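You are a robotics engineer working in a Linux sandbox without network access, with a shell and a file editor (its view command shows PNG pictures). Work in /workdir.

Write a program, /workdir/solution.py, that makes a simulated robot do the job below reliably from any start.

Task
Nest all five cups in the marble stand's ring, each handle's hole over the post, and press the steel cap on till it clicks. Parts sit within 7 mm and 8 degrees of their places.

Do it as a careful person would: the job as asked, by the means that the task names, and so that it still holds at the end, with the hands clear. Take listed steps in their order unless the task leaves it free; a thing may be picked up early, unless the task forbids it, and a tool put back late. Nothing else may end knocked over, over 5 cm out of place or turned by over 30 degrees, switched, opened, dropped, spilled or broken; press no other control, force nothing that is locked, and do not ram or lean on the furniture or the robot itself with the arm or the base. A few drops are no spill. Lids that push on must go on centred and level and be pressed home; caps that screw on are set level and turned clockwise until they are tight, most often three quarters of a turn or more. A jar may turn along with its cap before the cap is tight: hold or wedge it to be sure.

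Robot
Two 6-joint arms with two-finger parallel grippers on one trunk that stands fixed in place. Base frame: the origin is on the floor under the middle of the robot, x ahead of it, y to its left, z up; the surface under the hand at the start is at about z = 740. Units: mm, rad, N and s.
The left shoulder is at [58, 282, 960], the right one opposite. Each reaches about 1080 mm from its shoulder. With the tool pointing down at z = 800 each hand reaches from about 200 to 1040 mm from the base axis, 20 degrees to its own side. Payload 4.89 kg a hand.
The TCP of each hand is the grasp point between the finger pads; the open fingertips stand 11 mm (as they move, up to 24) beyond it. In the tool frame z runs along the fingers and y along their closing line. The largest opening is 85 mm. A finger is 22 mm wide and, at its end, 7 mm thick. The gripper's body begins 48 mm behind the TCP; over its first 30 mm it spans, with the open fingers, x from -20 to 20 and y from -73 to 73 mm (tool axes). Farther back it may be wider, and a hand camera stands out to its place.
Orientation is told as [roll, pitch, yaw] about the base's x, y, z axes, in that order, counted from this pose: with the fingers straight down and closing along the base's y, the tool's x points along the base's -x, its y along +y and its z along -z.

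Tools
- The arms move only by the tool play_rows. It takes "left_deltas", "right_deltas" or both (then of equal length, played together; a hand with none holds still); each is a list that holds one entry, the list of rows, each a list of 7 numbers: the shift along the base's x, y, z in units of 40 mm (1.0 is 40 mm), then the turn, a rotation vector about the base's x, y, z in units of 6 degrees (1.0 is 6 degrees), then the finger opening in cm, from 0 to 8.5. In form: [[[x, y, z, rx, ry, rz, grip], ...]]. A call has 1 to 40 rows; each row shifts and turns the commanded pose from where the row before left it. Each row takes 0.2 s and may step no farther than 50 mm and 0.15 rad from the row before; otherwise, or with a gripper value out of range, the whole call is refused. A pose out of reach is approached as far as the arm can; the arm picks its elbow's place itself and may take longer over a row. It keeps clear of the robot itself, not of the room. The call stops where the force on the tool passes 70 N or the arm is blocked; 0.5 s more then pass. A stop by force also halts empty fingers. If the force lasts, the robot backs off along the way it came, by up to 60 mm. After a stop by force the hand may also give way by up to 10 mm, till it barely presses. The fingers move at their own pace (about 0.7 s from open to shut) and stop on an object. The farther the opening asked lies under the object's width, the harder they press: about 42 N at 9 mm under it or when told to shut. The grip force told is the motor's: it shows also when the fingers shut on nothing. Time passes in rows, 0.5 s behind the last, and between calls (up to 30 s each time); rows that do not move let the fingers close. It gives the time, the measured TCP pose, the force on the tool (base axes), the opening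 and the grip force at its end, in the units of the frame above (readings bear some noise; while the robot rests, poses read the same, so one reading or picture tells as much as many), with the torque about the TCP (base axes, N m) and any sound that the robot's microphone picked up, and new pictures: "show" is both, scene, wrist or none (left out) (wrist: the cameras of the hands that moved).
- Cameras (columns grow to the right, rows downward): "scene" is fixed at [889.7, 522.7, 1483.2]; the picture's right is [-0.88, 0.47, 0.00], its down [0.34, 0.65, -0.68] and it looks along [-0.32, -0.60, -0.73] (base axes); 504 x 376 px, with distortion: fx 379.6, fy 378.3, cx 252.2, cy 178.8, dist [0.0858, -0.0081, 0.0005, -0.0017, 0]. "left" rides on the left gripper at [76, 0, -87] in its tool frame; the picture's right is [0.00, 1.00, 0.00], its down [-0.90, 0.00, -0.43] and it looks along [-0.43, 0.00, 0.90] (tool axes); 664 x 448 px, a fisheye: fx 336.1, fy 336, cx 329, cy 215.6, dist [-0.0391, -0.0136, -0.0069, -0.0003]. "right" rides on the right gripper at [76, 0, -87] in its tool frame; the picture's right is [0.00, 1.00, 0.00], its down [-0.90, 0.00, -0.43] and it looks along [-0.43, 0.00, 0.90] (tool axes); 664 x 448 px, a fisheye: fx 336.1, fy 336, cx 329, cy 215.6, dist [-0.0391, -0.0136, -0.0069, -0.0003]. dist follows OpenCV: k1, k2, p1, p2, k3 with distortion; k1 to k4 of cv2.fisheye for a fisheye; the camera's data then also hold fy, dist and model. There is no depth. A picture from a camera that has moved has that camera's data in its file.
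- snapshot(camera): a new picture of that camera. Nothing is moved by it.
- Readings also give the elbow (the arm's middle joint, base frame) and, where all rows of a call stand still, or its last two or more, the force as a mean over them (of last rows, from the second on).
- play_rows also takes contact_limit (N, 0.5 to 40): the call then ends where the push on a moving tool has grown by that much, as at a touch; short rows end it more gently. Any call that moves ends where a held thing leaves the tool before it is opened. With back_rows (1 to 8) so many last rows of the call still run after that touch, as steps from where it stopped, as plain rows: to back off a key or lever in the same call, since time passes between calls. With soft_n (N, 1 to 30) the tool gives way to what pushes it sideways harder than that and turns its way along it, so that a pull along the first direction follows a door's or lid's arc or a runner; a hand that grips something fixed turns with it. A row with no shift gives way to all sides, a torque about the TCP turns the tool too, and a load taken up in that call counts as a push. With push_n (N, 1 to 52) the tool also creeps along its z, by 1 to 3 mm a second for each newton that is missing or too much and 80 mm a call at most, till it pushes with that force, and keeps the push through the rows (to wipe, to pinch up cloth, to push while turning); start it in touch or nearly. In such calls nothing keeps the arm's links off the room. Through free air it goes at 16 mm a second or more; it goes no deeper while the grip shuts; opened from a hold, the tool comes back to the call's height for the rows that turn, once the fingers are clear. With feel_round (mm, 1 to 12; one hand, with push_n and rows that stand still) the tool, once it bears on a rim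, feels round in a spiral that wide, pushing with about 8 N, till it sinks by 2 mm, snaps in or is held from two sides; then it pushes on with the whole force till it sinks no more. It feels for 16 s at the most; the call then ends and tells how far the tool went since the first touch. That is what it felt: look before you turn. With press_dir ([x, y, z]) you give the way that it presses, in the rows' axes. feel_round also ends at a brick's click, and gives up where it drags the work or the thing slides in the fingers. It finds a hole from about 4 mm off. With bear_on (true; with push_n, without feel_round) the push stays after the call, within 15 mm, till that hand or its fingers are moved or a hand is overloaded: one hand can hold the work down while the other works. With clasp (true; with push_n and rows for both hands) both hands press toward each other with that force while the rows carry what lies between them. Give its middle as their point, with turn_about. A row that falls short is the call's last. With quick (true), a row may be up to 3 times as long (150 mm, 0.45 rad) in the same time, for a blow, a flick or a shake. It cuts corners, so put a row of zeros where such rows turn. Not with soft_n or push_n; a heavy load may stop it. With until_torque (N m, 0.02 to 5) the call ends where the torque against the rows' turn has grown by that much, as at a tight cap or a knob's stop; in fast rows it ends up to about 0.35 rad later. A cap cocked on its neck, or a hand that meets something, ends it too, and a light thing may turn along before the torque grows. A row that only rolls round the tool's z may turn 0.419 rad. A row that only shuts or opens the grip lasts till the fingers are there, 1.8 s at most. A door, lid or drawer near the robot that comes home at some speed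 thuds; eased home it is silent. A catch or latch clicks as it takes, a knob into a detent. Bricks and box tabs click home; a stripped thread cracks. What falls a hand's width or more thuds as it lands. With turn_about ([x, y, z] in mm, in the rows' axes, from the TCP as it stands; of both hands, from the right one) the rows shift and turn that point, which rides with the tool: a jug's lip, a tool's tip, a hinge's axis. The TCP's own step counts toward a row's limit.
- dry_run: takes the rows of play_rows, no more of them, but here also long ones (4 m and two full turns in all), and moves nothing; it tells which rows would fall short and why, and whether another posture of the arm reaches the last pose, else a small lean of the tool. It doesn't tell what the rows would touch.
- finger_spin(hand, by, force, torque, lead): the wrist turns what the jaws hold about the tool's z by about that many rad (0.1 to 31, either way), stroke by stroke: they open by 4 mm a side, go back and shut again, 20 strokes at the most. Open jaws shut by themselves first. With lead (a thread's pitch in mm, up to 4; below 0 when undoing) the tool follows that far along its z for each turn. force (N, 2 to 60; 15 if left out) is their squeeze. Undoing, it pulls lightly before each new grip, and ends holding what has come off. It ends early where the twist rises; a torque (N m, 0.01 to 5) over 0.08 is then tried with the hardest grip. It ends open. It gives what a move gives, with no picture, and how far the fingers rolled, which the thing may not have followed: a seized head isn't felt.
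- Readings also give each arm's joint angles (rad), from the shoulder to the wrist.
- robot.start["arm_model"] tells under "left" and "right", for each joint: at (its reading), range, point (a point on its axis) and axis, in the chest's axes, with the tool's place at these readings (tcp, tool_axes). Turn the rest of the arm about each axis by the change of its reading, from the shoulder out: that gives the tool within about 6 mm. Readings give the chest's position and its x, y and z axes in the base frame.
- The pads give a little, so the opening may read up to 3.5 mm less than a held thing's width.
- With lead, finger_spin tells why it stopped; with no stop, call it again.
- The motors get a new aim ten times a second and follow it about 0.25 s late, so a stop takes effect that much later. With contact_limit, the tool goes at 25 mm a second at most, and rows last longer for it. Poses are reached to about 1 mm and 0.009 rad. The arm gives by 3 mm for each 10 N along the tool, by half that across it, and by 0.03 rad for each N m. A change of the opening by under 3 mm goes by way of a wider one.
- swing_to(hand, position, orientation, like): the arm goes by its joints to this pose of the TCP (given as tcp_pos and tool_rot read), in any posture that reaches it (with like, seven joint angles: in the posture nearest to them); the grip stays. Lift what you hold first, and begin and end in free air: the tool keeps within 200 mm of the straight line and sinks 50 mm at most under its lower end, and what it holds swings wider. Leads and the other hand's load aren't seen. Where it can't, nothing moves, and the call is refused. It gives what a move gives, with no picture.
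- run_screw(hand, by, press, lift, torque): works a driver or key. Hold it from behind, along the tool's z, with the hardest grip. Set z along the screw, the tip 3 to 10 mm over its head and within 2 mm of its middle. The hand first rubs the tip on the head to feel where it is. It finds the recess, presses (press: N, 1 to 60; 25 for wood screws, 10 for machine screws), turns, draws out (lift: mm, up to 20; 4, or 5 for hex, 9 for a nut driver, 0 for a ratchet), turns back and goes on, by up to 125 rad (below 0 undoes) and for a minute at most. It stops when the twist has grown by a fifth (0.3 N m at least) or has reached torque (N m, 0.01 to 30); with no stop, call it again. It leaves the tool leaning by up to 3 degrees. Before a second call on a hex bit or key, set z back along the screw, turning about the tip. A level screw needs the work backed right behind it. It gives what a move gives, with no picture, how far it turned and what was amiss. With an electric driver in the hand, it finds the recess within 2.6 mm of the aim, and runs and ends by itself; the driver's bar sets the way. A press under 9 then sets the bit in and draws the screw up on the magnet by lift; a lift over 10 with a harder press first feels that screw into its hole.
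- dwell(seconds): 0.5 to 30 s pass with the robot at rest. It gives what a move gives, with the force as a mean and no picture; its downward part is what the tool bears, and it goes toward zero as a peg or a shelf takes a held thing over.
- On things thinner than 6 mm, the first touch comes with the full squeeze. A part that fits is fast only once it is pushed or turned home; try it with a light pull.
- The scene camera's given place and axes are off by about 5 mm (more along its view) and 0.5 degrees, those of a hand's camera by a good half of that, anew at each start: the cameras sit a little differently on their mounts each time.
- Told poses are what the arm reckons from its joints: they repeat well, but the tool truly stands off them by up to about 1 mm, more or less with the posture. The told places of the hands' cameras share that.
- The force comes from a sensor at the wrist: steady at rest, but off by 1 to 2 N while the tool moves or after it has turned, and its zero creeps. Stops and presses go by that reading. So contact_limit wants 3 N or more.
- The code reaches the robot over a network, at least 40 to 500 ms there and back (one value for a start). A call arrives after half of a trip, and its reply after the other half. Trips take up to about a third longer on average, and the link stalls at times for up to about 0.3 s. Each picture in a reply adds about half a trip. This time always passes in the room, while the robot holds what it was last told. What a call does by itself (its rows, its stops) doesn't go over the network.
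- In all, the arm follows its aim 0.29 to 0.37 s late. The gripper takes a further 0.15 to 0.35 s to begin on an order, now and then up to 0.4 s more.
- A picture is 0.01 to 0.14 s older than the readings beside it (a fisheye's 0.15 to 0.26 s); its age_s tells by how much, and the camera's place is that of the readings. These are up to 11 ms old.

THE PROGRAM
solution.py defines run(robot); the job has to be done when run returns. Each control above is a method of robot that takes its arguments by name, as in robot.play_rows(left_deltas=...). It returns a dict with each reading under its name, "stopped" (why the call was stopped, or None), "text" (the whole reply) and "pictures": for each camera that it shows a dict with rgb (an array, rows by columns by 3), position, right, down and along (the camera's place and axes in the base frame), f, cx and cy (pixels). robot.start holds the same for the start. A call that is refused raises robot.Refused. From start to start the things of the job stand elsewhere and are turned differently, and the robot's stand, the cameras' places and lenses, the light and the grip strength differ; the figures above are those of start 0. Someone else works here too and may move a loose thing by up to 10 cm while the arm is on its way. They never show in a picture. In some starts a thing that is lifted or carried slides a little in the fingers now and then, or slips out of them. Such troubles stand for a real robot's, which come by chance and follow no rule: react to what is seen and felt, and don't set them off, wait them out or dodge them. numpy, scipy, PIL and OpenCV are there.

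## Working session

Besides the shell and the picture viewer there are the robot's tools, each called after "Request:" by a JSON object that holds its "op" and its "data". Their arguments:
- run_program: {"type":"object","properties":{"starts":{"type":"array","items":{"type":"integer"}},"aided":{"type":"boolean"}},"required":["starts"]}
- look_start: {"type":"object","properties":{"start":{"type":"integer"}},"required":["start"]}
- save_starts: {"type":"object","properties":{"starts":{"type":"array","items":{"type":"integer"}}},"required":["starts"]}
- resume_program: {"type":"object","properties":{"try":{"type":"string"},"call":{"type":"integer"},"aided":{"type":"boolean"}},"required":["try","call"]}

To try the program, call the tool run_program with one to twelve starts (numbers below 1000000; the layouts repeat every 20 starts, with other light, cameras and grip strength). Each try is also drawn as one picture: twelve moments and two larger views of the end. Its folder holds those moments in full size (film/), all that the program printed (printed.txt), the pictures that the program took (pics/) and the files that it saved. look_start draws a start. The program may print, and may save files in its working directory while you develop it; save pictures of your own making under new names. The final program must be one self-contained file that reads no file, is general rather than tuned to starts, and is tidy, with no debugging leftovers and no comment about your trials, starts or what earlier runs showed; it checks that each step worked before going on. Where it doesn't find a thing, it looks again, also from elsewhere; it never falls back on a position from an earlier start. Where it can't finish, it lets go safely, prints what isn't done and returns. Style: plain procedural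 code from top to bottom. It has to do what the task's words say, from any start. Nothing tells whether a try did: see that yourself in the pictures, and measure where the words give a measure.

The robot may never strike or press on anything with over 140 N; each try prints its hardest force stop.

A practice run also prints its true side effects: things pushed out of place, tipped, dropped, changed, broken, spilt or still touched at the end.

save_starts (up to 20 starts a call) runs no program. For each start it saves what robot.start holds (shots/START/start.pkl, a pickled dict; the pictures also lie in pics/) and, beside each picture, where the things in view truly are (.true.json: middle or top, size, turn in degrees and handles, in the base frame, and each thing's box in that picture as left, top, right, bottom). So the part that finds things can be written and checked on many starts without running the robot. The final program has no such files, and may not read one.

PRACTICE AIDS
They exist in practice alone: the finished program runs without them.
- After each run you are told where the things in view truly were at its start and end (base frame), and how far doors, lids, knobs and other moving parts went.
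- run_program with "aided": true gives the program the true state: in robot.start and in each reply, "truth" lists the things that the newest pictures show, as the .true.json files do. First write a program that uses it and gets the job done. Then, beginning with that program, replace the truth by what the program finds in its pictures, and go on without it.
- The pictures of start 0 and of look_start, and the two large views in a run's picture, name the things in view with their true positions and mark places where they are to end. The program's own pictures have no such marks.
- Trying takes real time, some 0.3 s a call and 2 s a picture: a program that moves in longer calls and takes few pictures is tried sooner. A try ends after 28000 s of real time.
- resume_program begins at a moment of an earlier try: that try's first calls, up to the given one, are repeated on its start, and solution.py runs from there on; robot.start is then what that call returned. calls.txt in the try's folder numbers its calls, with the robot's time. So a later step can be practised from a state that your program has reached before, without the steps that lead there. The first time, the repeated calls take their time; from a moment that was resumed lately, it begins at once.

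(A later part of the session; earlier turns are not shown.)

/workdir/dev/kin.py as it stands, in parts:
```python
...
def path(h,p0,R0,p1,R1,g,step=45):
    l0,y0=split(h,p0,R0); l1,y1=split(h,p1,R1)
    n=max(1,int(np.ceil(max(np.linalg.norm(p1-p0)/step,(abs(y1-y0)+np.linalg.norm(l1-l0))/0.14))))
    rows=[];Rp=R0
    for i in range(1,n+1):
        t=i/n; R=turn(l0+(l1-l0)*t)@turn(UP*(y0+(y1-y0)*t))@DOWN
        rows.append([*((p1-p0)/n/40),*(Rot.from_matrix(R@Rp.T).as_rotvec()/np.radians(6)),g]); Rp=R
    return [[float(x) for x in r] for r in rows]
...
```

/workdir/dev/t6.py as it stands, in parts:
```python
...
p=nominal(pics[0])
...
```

View /workdir/pics/a.png

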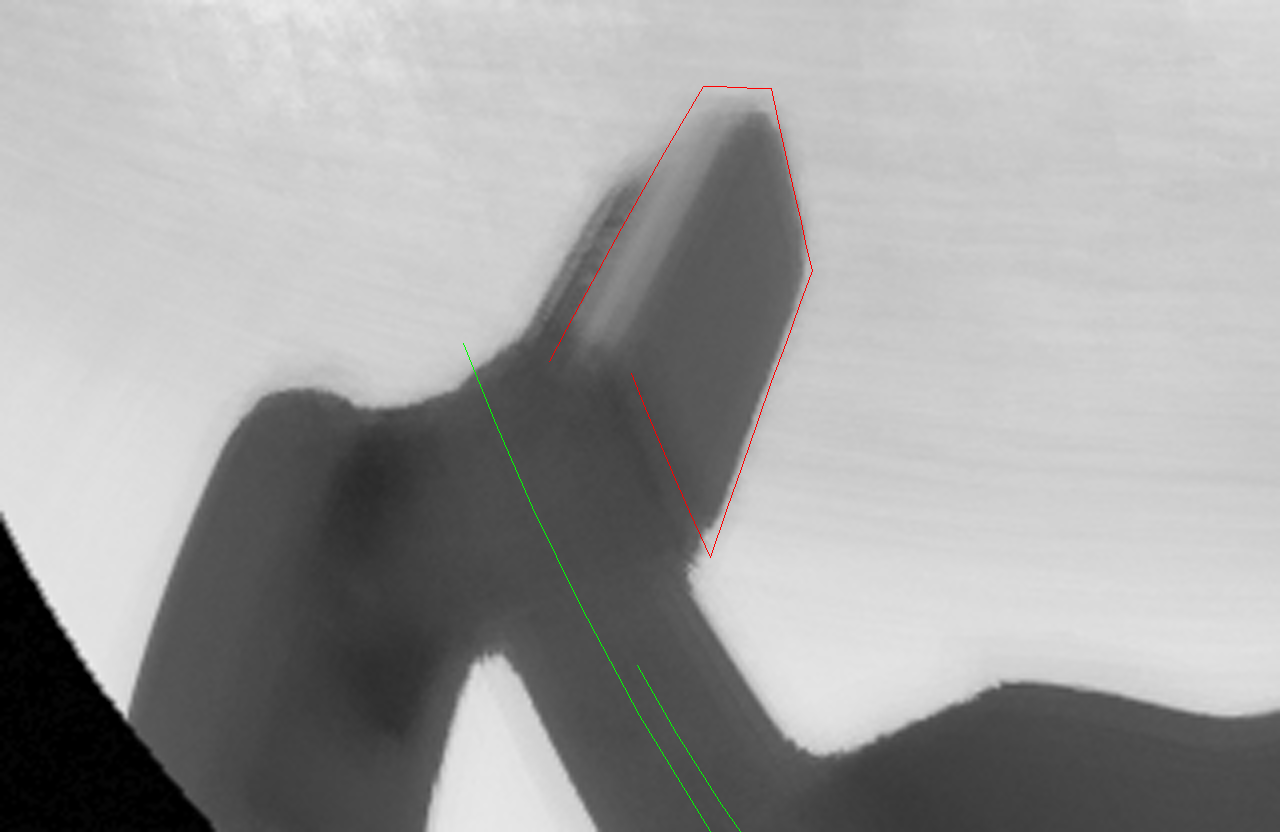

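```bash
cd /workdir; ls; ls dev runs; cat dev/cam.py dev/kin.py
```

```text
dev
lst.py
pics
runs
shots
solution.py
start0
dev:
base.py
cam.py
kin.py
mont.py
t1.py
t2.py
t3.py
t4.py
t5.py
t6.py

runs:
002_start22
004_start4
005_start4
006_start104
006_start24
006_start4
006_start44
006_start64
006_start84
007_start40
007_start42
007_start43
007_start46
007_start47
007_start48
007_start51
007_start52
007_start53
007_start56
007_start57
007_start58
import numpy as np, cv2
def project(pic,P):
    P=np.asarray(P,float)
    A=np.array([pic['right'],pic['down'],pic['along']])
    q=(P-pic['position'])@A.T
    k=pic['dist']
    if pic['model']=='fisheye':
        r=np.hypot(q[...,0],q[...,1])+1e-9
        t=np.arctan2(r,q[...,2]); t2=t*t
        d=t*(1+t2*(k[0]+t2*(k[1]+t2*(k[2]+t2*k[3]))))/r
        x,y=q[...,0]*d,q[...,1]*d
    else:
        z=np.maximum(q[...,2],1e-3)
        a,b=q[...,0]/z,q[...,1]/z; r2=a*a+b*b
        s=1+r2*(k[0]+r2*(k[1]+r2*k[4]))
        x=a*s+2*k[2]*a*b+k[3]*(r2+2*a*a); y=b*s+k[2]*(r2+2*b*b)+2*k[3]*a*b
    return np.stack([x*pic['f']+pic['cx'],y*pic['fy']+pic['cy']],-1)
def ortho(pic,o,ex,ey,w,h,res):
    u=(np.arange(int(w/res))+.5)*res-w/2; v=(np.arange(int(h/res))+.5)*res-h/2
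    P=np.array(o)+u[None,:,None]*np.array(ex)+v[:,None,None]*np.array(ey)
    uv=project(pic,P).astype(np.float32)
    return cv2.remap(pic['rgb'],uv[...,0],uv[...,1],cv2.INTER_CUBIC)
def grid(im,w,h,res,step=10):
    im=im.copy()
    for x in np.arange(-(w//2//step)*step,w/2,step):
        for y in np.arange(-(h//2//step)*step,h/2,step):
            cv2.circle(im,(int((x+w/2)/res),int((y+h/2)/res)),2 if x==0 or y==0 else 1,(255,0,0),-1)
    return im
import numpy as np, cv2, pickle
from scipy.spatial.transform import Rotation as Rot
DOWN=np.diag([-1.,1.,-1.]); UP=np.array([0,0,1.])
SIDE={'left':1,'right':-1}
def turn(v): return Rot.from_rotvec(v).as_matrix()
def unit(v): return np.asarray(v,float)/np.linalg.norm(v)
def wrap(a): return (a+np.pi)%(2*np.pi)-np.pi
def arm(hand,p,R):
    """stretch of the arm (mm), wrist roll, wrist bend"""
    s=SIDE[hand]
    w=p-242*R[:,2]-np.array([60,420*s,960.])
    d=np.hypot(w[0],w[1])
    th=np.arctan2(w[1],w[0])+s*np.arcsin(min(1,134/d))
    out=np.array([np.cos(th),np.sin(th),0]); n=np.cross(UP,out)
    a=np.cross(R[:,2],n); bend=np.linalg.norm(a); a=a/bend
    q=w-100*a
    return np.hypot(q@out,q[2]), np.arctan2(R[:,1]@a*-1, -R[:,0]@a), np.arcsin(min(1,bend)), th
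S={}
def init(robot):
    S['r']=robot.start; S['grip']={'left':8.5,'right':8.5}; S['log']=[]
def pose(h):
    r=S['r']; return np.array(r[h+'_tcp_pos']), Rot.from_euler('xyz',r[h+'_tool_rot']).as_matrix()@DOWN
def split(h,p,R):
    ax=np.cross(-UP,R[:,2]); n=np.linalg.norm(ax)
    lean=ax/max(n,1e-9)*np.arctan2(n,-R[2,2])
    F=turn(-lean)@R@DOWN
    _,roll,_,th=arm(h,p,R)
    return lean, th+roll+wrap(np.arctan2(F[1,0],F[0,0])-th-roll)
def path(h,p0,R0,p1,R1,g,step=45):
    l0,y0=split(h,p0,R0); l1,y1=split(h,p1,R1)
    n=max(1,int(np.ceil(max(np.linalg.norm(p1-p0)/step,(abs(y1-y0)+np.linalg.norm(l1-l0))/0.14))))
    rows=[];Rp=R0
    for i in range(1,n+1):
        t=i/n; R=turn(l0+(l1-l0)*t)@turn(UP*(y0+(y1-y0)*t))@DOWN
        rows.append([*((p1-p0)/n/40),*(Rot.from_matrix(R@Rp.T).as_rotvec()/np.radians(6)),g]); Rp=R
    return [[float(x) for x in r] for r in rows]
def move(robot,h,p=None,R=None,g=None,step=45,rest=0,**kw):
    p0,Ra=pose(h)
    if R is None: R=Ra
    if p is None: p=p0
    if g is not None: S['grip'][h]=g
    g=S['grip'][h]
    rr=path(h,p0,Ra,np.array(p,float),R,g,step)+[[0]*6+[g]]*rest
    while rr:
        k=dict(kw)
        if len(rr)>40: k.pop('show',None)
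        S['r']=robot.play_rows(**{h+'_deltas':[rr[:40]]},**k); rr=rr[40:]
        if S['r']['stopped']: print('stopped',S['r']['stopped']); break
    return S['r']
def keep(name,h):
    r=S['r']
    if h in r['pictures']: S['log'].append(dict(name=name,hand=h,pic=r['pictures'][h],pose=pose(h),truth=r.get('truth'),width=r[h+'_gripper_width']))
def dump(fn='log.pkl'):
    pickle.dump(S['log'],open(fn,'wb'))
def rep(tag,h):
    r=S['r']; print(tag,r['time'],r[h+'_tcp_pos'],r[h+'_tool_rot'],'F',r[h+'_ft_force'],'T',r[h+'_ft_torque'],'w',r[h+'_gripper_width'],r[h+'_gripper_force'],[ (k,r[k]) for k in r if 'sound' in k])
```

```bash
cd /workdir; cat solution.py; cat dev/t6.py; cat dev/mont.py; cat lst.py
```

```text
import numpy as np, cv2, pickle
from scipy.spatial.transform import Rotation as Rot
DOWN=np.diag([-1.,1.,-1.]); UP=np.array([0,0,1.])
SIDE={'left':1,'right':-1}
def turn(v): return Rot.from_rotvec(v).as_matrix()
def unit(v): return np.asarray(v,float)/np.linalg.norm(v)
def wrap(a): return (a+np.pi)%(2*np.pi)-np.pi
def arm(hand,p,R):
    """stretch of the arm (mm), wrist roll, wrist bend"""
    s=SIDE[hand]
    w=p-242*R[:,2]-np.array([60,420*s,960.])
    d=np.hypot(w[0],w[1])
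    th=np.arctan2(w[1],w[0])+s*np.arcsin(min(1,134/d))
    out=np.array([np.cos(th),np.sin(th),0]); n=np.cross(UP,out)
    a=np.cross(R[:,2],n); bend=np.linalg.norm(a); a=a/bend
    q=w-100*a
    return np.hypot(q@out,q[2]), np.arctan2(R[:,1]@a*-1, -R[:,0]@a), np.arcsin(min(1,bend)), th
S={}
def init(robot):
    S['r']=robot.start; S['grip']={'left':8.5,'right':8.5}; S['log']=[]
def pose(h):
    r=S['r']; return np.array(r[h+'_tcp_pos']), Rot.from_euler('xyz',r[h+'_tool_rot']).as_matrix()@DOWN
def split(h,p,R):
    ax=np.cross(-UP,R[:,2]); n=np.linalg.norm(ax)
    lean=ax/max(n,1e-9)*np.arctan2(n,-R[2,2])
    F=turn(-lean)@R@DOWN
    _,roll,_,th=arm(h,p,R)
    return lean, th+roll+wrap(np.arctan2(F[1,0],F[0,0])-th-roll)
def path(h,p0,R0,p1,R1,g,step=45):
    l0,y0=split(h,p0,R0); l1,y1=split(h,p1,R1)
    n=max(1,int(np.ceil(max(np.linalg.norm(p1-p0)/step,(abs(y1-y0)+np.linalg.norm(l1-l0))/0.14))))
    rows=[];Rp=R0
    for i in range(1,n+1):
        t=i/n; R=turn(l0+(l1-l0)*t)@turn(UP*(y0+(y1-y0)*t))@DOWN
        rows.append([*((p1-p0)/n/40),*(Rot.from_matrix(R@Rp.T).as_rotvec()/np.radians(6)),g]); Rp=R
    return [[float(x) for x in r] for r in rows]
def move(robot,h,p=None,R=None,g=None,step=45,rest=0,**kw):
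    p0,Ra=pose(h)
    if R is None: R=Ra
    if p is None: p=p0
    if g is not None: S['grip'][h]=g
    g=S['grip'][h]
    rr=path(h,p0,Ra,np.array(p,float),R,g,step)+[[0]*6+[g]]*rest
    while rr:
        k=dict(kw)
        if len(rr)>40: k.pop('show',None)
        S['r']=robot.play_rows(**{h+'_deltas':[rr[:40]]},**k); rr=rr[40:]
        if S['r']['stopped']: print('stopped',S['r']['stopped']); break
    return S['r']
def keep(name,h):
    r=S['r']
    if h in r['pictures']: S['log'].append(dict(name=name,hand=h,pic=r['pictures'][h],pose=pose(h),truth=r.get('truth'),width=r[h+'_gripper_width']))
def dump(fn='log.pkl'):
    pickle.dump(S['log'],open(fn,'wb'))
def rep(tag,h):
    r=S['r']; print(tag,r['time'],r[h+'_tcp_pos'],r[h+'_tool_rot'],'F',r[h+'_ft_force'],'T',r[h+'_ft_torque'],'w',r[h+'_gripper_width'],r[h+'_gripper_force'],[ (k,r[k]) for k in r if 'sound' in k])
RAD=dict(black=45.5,blue=40,purple=33,pink=24.5,white=18)
def both(robot,pl,pr):
    a=np.array(pl)-pose('left')[0]; b=np.array(pr)-pose('right')[0]
    n=int(np.ceil(max(np.linalg.norm(a),np.linalg.norm(b))/45))
    f=lambda d:[[[*map(float,d/n/40),0,0,0,8.5]]*n+[[0]*6+[8.5]]*2]
    S['r']=robot.play_rows(left_deltas=f(a),right_deltas=f(b),show='wrist')
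    keep('survey','left'); keep('survey','right')
def run(robot):
    init(robot)
    T={}
    for x in (780,600,420):
        both(robot,[x,220,1030],[x,-220,1030])
        for t in S['r']['truth']:
            if 'cup' in t['name'] or ' cap' in t['name']: T[t['name'].split()[0]]=t
    park={'left':[420,420,1030],'right':[420,-420,1030]}
    last='right'; move(robot,'left',park['left'])
    for nm,t in sorted(T.items(),key=lambda kv:kv[1]['centre'][1]):
        c=np.array(t['centre']); h='left' if c[1]>0 else 'right'
        if last!=h: move(robot,last,park[last],DOWN)
        last=h
        a=np.radians(t['yaw']); ex=np.array([np.cos(a),np.sin(a),0])
        if nm=='steel': R=DOWN; p=c+UP*90
        else:
            R=turn(UP*a)@DOWN; p=c+ex*28; p[2]=890
            if abs(arm(h,p,R)[1])>2.9: R=turn(UP*(a+np.pi))@DOWN
        while arm(h,p,R)[0]>805: p=p-5*unit([p[0]-60,p[1]-420*SIDE[h],0])
        move(robot,h,p,R,rest=2,show='wrist'); keep(nm,h)
        if nm=='marble':
            for k in (-1,1):
                R2=turn(UP*k*1.2)@DOWN; p=c+R2@np.array([-20,0,-110.])
                while arm(h,p,R2)[0]>805: p=p-5*unit([p[0]-60,p[1]-420*SIDE[h],0])
                move(robot,h,p,R2,rest=2,show='wrist'); keep(nm,h)
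    dump()
# back-project hand-picked gripper outline corners onto known planes, then refine on all start pictures
import pickle,sys;sys.path.insert(0,'dev')
from cam import *
from kin import *
from scipy.optimize import least_squares
np.set_printoptions(suppress=True,precision=2,linewidth=150)
A0=np.array([[0,1,0],[-.9028,0,-.43],[-.43,0,.9028]]); C0=np.array([76.2,0,-86.7])
def nominal(pic,d=np.zeros(6)):
    A=A0@turn(d[3:]).T
    return dict(pic,position=C0+d[:3],right=A[0],down=A[1],along=A[2])
pics=[]
for s in range(40):
    d=pickle.load(open(f'shots/{s}/start.pkl','rb'))
    pics+=[d['pictures'][h] for h in SIDE]
med=np.median([p['rgb'].astype(float).mean(2) for p in pics],0)
med=cv2.resize((255*np.clip(med/200,0,1)**.6).astype('uint8')[240:,20:340],None,fx=4,fy=4,interpolation=cv2.INTER_CUBIC)
med=cv2.cvtColor(med,cv2.COLOR_GRAY2BGR)
p=nominal(pics[0])
def back(u,v,ax,val):
    f=lambda a:project(p,np.insert(a,ax,val))-[u,v]
    return np.insert(least_squares(f,[0,-30] if ax!=2 else [0,0]).x,ax,val)
def draw(P,c=(0,0,255)):
    P=np.array(P,float); P[:,1]*=-1
    for a,b in zip(P[:-1],P[1:]):
        uv=(project(p,a+np.linspace(0,1,8)[:,None]*(b-a))-[20,240]+.5)*4
        cv2.polylines(med,[uv.astype('int32')],False,c,1)
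draw([[11,49.6,-26.5],[11,49.6,11],[11,42.6,11],[-11,42.6,11],[-11,42.6,-26.5],[11,42.6,-26.5]])
draw([[19.5,12.7,-77],[19.5,50.3,-34]],(0,255,0)); draw([[-19.5,12.7,-77],[-19.5,50.3,-34]],(0,255,0))
for nm,u,v,ax,val in [('link a',668,585,0,19.5),('link a',668,585,0,-19.5),('link b',815,805,0,19.5),('link b',815,805,0,-19.5),('outer',255,450,0,19.5),('outer',150,745,0,19.5),('outer',255,450,0,13.5),('outer',150,745,0,13.5),('palm',968,722,2,-63),('palm',1230,762,2,-63),('palm',968,722,0,-30),('palm',968,722,0,0),('palm',968,722,0,30)]:
    print(nm,back(u/4+20-.5,v/4+240-.5,ax,val))
cv2.imwrite('pics/a.png',med)
import pickle,sys,cv2,numpy as np
L=pickle.load(open(sys.argv[1],'rb'))
idx=[int(a) for a in sys.argv[3:]]
ims=[L[i]['pic']['rgb'][:,:,::-1] for i in idx]
while len(ims)%2: ims.append(np.zeros_like(ims[0]))
cv2.imwrite(sys.argv[2],np.vstack([np.hstack(ims[i:i+2]) for i in range(0,len(ims),2)]))
import json,pickle,sys
for s in range(20):
    d=pickle.load(open(f'shots/{s}/start.pkl','rb'))
    T={}
    for c in ['scene','left','right']:
        for t in json.load(open(f'shots/{s}/pics/000_{c}.true.json'))['things']:
            T[(t['name'],tuple(t['centre']))]=t
    print('==',s,d['left_tcp_pos'],d['right_tcp_pos'],d['left_tool_rot'],d['right_tool_rot'],d['pictures']['scene']['position'],d['chest position'])
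    oth=[]
    for k,t in T.items():
        if 'cup' in k[0] or 'cap' in k[0] or 'mat' in k[0]:
            print('  ',t['name'],t['centre'],t['size'],t['yaw'],t['tilt'],t['foot_top_z'],{a:b for a,b in t.items() if a not in('name','centre','size','yaw','tilt','foot_top_z','box')} or '')
        else: oth.append((t['name'],[int(x) for x in t['centre']]))
    print('   other',[o for o in oth if 'wafer' not in o[0] and 'pillar' not in o[0]])
```

```bash
cd /workdir; cat dev/t5.py | head -60; python dev/mont.py runs/007_start42/log.pkl pics/m.png 0 1 2 3 4 5; python dev/mont.py runs/005_start4/log.pkl pics/m2.png 0 1 2 3 4 5; python - <<'E'
import pickle
L=pickle.load(open('runs/005_start4/log.pkl','rb'))
print([(i,l['name'],l['hand']) for i,l in enumerate(L)])
print(L[0]['pic'].keys()); print(L[0]['truth'][:3])
E
```

```text
import pickle,sys,glob;sys.path.insert(0,'dev')
from cam import *
from kin import *
offs=[];ims=[]
for s in range(40):
    d=pickle.load(open(f'shots/{s}/start.pkl','rb'))
    for h in SIDE:
        p=d['pictures'][h]; t=np.array(d[h+'_tcp_pos']); R=Rot.from_euler('xyz',d[h+'_tool_rot']).as_matrix()@DOWN
        offs.append([*(R.T@(p['position']-t)),*(R.T@p['right']),*(R.T@p['along']),p['f'],p['fy'],p['cx'],p['cy'],*p['dist'],d[h+'_gripper_width']])
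offs=np.array(offs); np.set_printoptions(suppress=True,precision=4,linewidth=150)
print(offs.mean(0)); print(offs.std(0)); print(offs[::2].mean(0)[:9],offs[1::2].mean(0)[:9])
L=pickle.load(open('runs/007_start42/log.pkl','rb'))
for l in L[:8]:
    t,R=l['pose'];p=l['pic']; print(l['hand'],R.T@(p['position']-t),R.T@p['right'],R.T@p['along'],p['age_s'])
im=L[4]['pic']['rgb'][240:,20:340,::-1]
cv2.imwrite('pics/a.png',cv2.resize((255*(im/255.)**.55).astype('uint8'),None,fx=4,fy=4,interpolation=cv2.INTER_CUBIC))
[(0, 'black_hover', 'right'), (1, 'black_down', 'right'), (2, 'black_up', 'right'), (3, 'black_over', 'right'), (4, 'black_near', 'right'), (5, 'black_in', 'right'), (6, 'black_after', 'right'), (7, 'blue_hover', 'left'), (8, 'blue_down', 'left'), (9, 'blue_up', 'left'), (10, 'blue_over', 'left'), (11, 'blue_near', 'left'), (12, 'blue_in', 'left'), (13, 'blue_after', 'left'), (14, 'purple_hover', 'left'), (15, 'purple_down', 'left'), (16, 'purple_up', 'left'), (17, 'purple_over', 'left'), (18, 'purple_near', 'left'), (19, 'purple_in', 'left'), (20, 'purple_after', 'left'), (21, 'pink_hover', 'right'), (22, 'pink_down', 'right'), (23, 'pink_up', 'right'), (24, 'pink_over', 'right'), (25, 'pink_near', 'right'), (26, 'pink_in', 'right'), (27, 'pink_after', 'right'), (28, 'white_hover', 'left'), (29, 'white_down', 'left'), (30, 'white_up', 'left'), (31, 'white_over', 'left'), (32, 'white_near', 'left'), (33, 'white_in', 'left'), (34, 'white_after', 'left'), (35, 'cap_hover', 'right'), (36, 'cap_down', 'right'), (37, 'cap_up', 'right'), (38, 'cap_over', 'right'), (39, 'cap_touch', 'right'), (40, 'cap_after', 'right')]
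dict_keys(['position', 'right', 'down', 'along', 'f', 'cx', 'cy', 'fy', 'dist', 'model', 'age_s', 'rgb'])
[{'name': 'marble cup stand', 'centre': [717.0, -2.0, 788.0], 'size': [170.0, 112.0, 95.0], 'yaw': -74.0, 'tilt': 0, 'foot_top_z': [740.0, 835.0]}, {'name': 'black nesting cup', 'centre': [824.0, -222.0, 768.0], 'size': [142.0, 91.0, 46.0], 'yaw': 19.0, 'tilt': 0, 'foot_top_z': [745.0, 791.0]}, {'name': 'blue nesting cup', 'centre': [883.0, 81.0, 763.0], 'size': [136.0, 80.0, 46.0], 'yaw': 1.0, 'tilt': 0, 'foot_top_z': [740.0, 786.0]}]
```

View /workdir/pics/m.png

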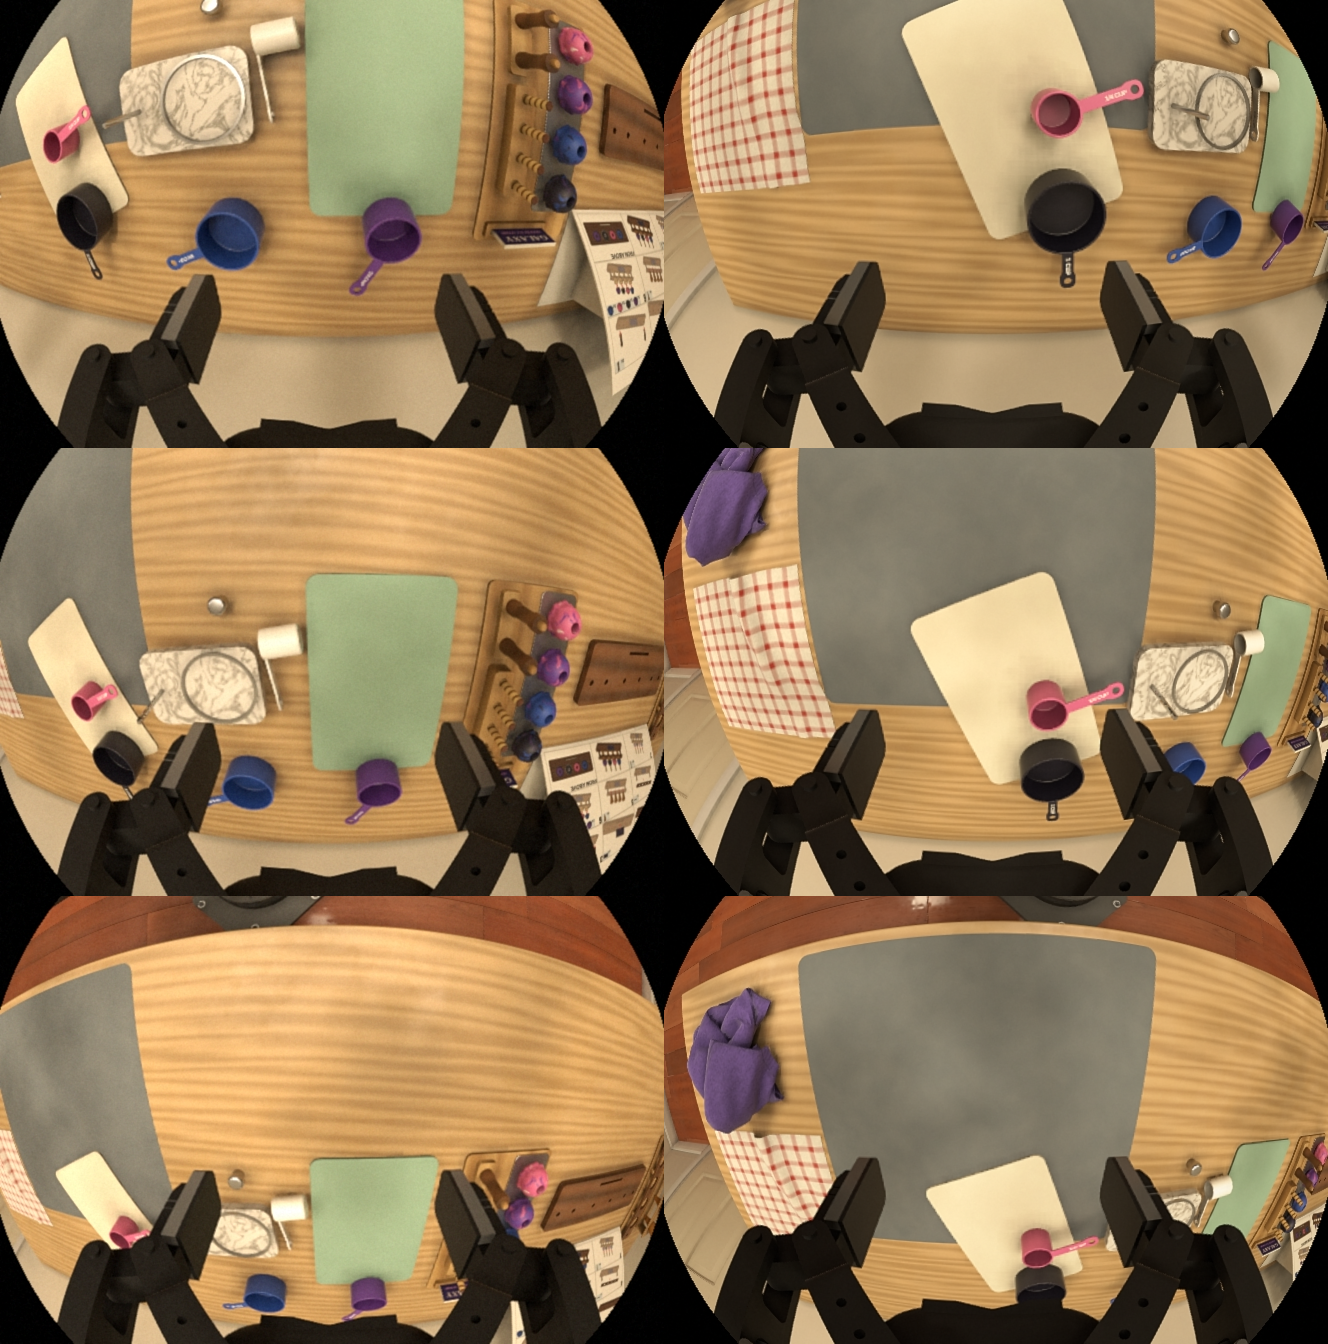

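View /workdir/pics/m2.png

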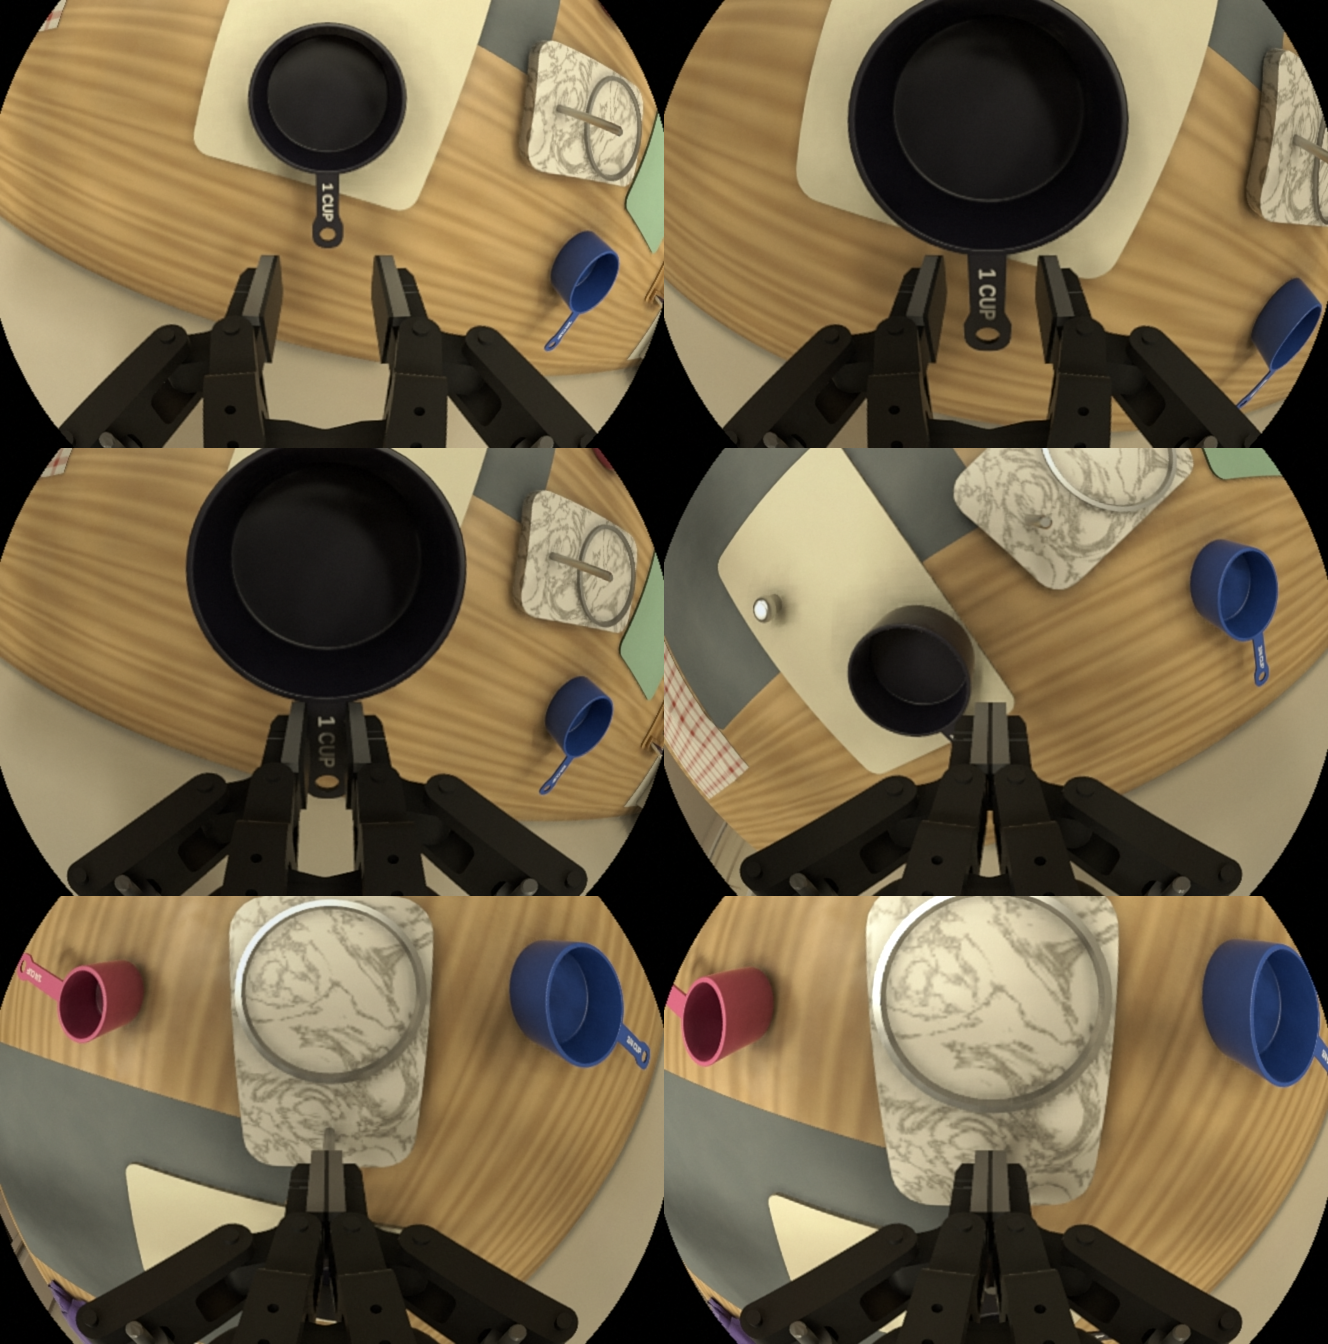

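View /workdir/start0/pics/000_scene.png

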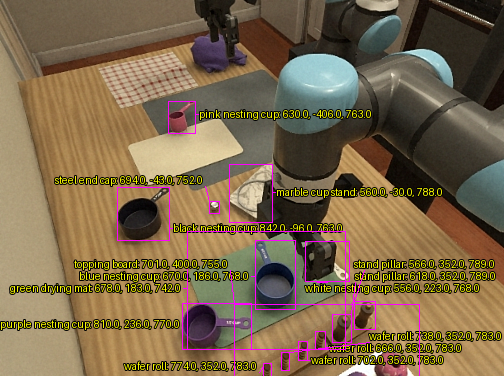

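```bash
cd /workdir; python dev/t6.py; python - <<'E'
import pickle,sys;sys.path.insert(0,'dev')
import numpy as np,cv2,glob
pics=[]
for f in sorted(glob.glob('runs/007*/log.pkl')):
    pics+=[l['pic']['rgb'] for l in pickle.load(open(f,'rb'))[:6]]
med=np.mean([p.astype(float).mean(2) for p in pics],0)
med=cv2.resize((255*np.clip(med/200,0,1)**.6).astype('uint8')[240:],None,fx=2,fy=2,interpolation=cv2.INTER_CUBIC)
cv2.imwrite('pics/b.png',med)
E
```

```text
link a [ 19.5  -29.6  -49.87]
link a [-19.5  -49.96 -24.55]
link b [ 19.5  -19.01 -61.81]
link b [-19.5  -32.08 -44.68]
outer [ 19.5  -61.99 -47.69]
outer [ 19.5  -58.87 -73.47]
outer [ 13.5  -68.55 -43.56]
outer [ 13.5  -65.1  -72.06]
palm [ 32.56  -9.64 -63.  ]
palm [ 30.17  -0.29 -63.  ]
palm [-30.   -23.46 -29.02]
palm [  0.   -16.84 -45.31]
palm [ 30.   -10.21 -61.61]
```

View /workdir/pics/a.png

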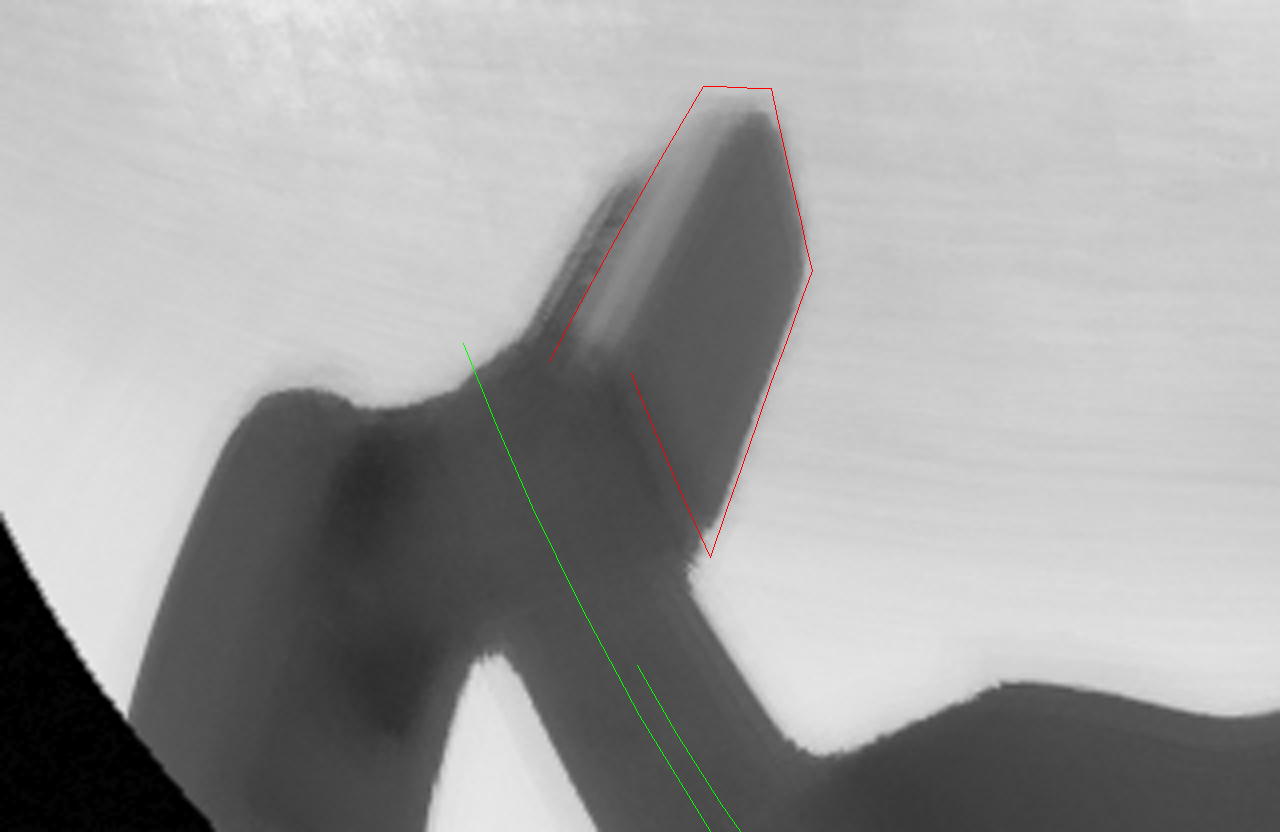

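```bash
cd /workdir; cat > dev/t7.py <<'E'
import pickle,sys,glob;sys.path.insert(0,'dev')
from cam import *
from kin import *
np.set_printoptions(suppress=True,precision=4,linewidth=150)
L=pickle.load(open('runs/007_start42/log.pkl','rb'))
for l in L:
    t,R=l['pose'];p=l['pic']; print(l['hand'],l['name'],t,R.T@(p['position']-t),R.T@p['right'],R.T@p['along'],p['age_s'],l['width'])
print(L[0]['pic']['position'],L[0]['pic']['right'])
E
python dev/t7.py; python - <<'E'
import pickle,cv2,numpy as np
L=pickle.load(open('/workdir/runs/007_start46/log.pkl','rb'))
im=L[4]['pic']['rgb'][240:,20:340,::-1]
cv2.imwrite('/workdir/pics/a.png',cv2.resize((255*(im/255.)**.55).astype('uint8'),None,fx=4,fy=4,interpolation=cv2.INTER_CUBIC))
E
```

```text
left survey [ 780.2  219.5 1029.8] [ 76.8   0.3 -87.5] [-0.0004  1.     -0.0002] [-0.4303  0.      0.9027] 0.209 85.0
right survey [ 780.2 -219.2 1029.5] [ 75.9   0.5 -86. ] [-0.001   1.     -0.0006] [-0.4294  0.0001  0.9031] 0.169 85.0
left survey [ 600.5  220.3 1029.8] [ 77.125   -0.3    -87.5544] [-0.0004  1.     -0.0002] [-0.4295  0.      0.9031] 0.223 85.0
right survey [ 600.2 -220.1 1030.3] [ 76.    0.6 -86.1] [-0.0011  1.     -0.0005] [-0.4304  0.      0.9026] 0.183 85.0
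left survey [ 419.4  220.2 1029.6] [ 77.1246   0.2    -87.7544] [-0.0005  1.     -0.0002] [-0.4293  0.      0.9032] 0.213 85.0
right survey [ 420.7 -220.8 1029.9] [ 76.1278   0.7    -86.1524] [-0.0013  1.     -0.0008] [-0.4285  0.0001  0.9036] 0.174 85.0
right black [ 905.3 -135.2  890.3] [ 75.9583   0.7485 -86.0955] [-0.0001  1.0001 -0.0007] [-0.4303  0.0005  0.9027] 0.179 85.0
right pink [726.9 -95.4 890.6] [ 75.7573  -0.4083 -86.1314] [-0.0006  1.     -0.0009] [-0.4309  0.0006  0.9024] 0.167 85.0
left marble [731.7  24.9 890.1] [ 76.5171  -0.4214 -87.2482] [-0.0006  0.9999  0.0011] [-0.43   -0.0011  0.9028] 0.221 85.0
left marble [737.1  35.1 897.3] [ 76.465  -0.819 -87.3  ] [0.0001 1.     0.0003] [-0.4288 -0.0002  0.9034] 0.219 85.0
left marble [737.4  70.9 897.7] [ 76.4127   0.3875 -87.601 ] [-0.0012  1.     -0.0017] [-0.4302  0.0009  0.9028] 0.227 85.0
left blue [878.1  65.4 890.7] [ 76.46    -0.9352 -87.2501] [ 0.0005  1.     -0.0009] [-0.4295  0.001   0.9031] 0.225 85.0
left steel [618.6  94.5 842.2] [ 76.8264   0.085  -87.1538] [-0.0008  1.     -0.0006] [-0.4303  0.0001  0.9027] 0.222 85.0
left white [730.9 176.9 889.6] [ 76.8575   0.0985 -87.4464] [-0.0006  0.9999 -0.0025] [-0.4309  0.002   0.9024] 0.229 85.0
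left purple [939.9 270.  890.1] [ 76.796   -0.2181 -87.4232] [-0.0001  0.9999 -0.0013] [-0.4292  0.0011  0.9032] 0.203 85.0
[ 703.4  219.8 1117.3] [0.0004 1.     0.0002]
```

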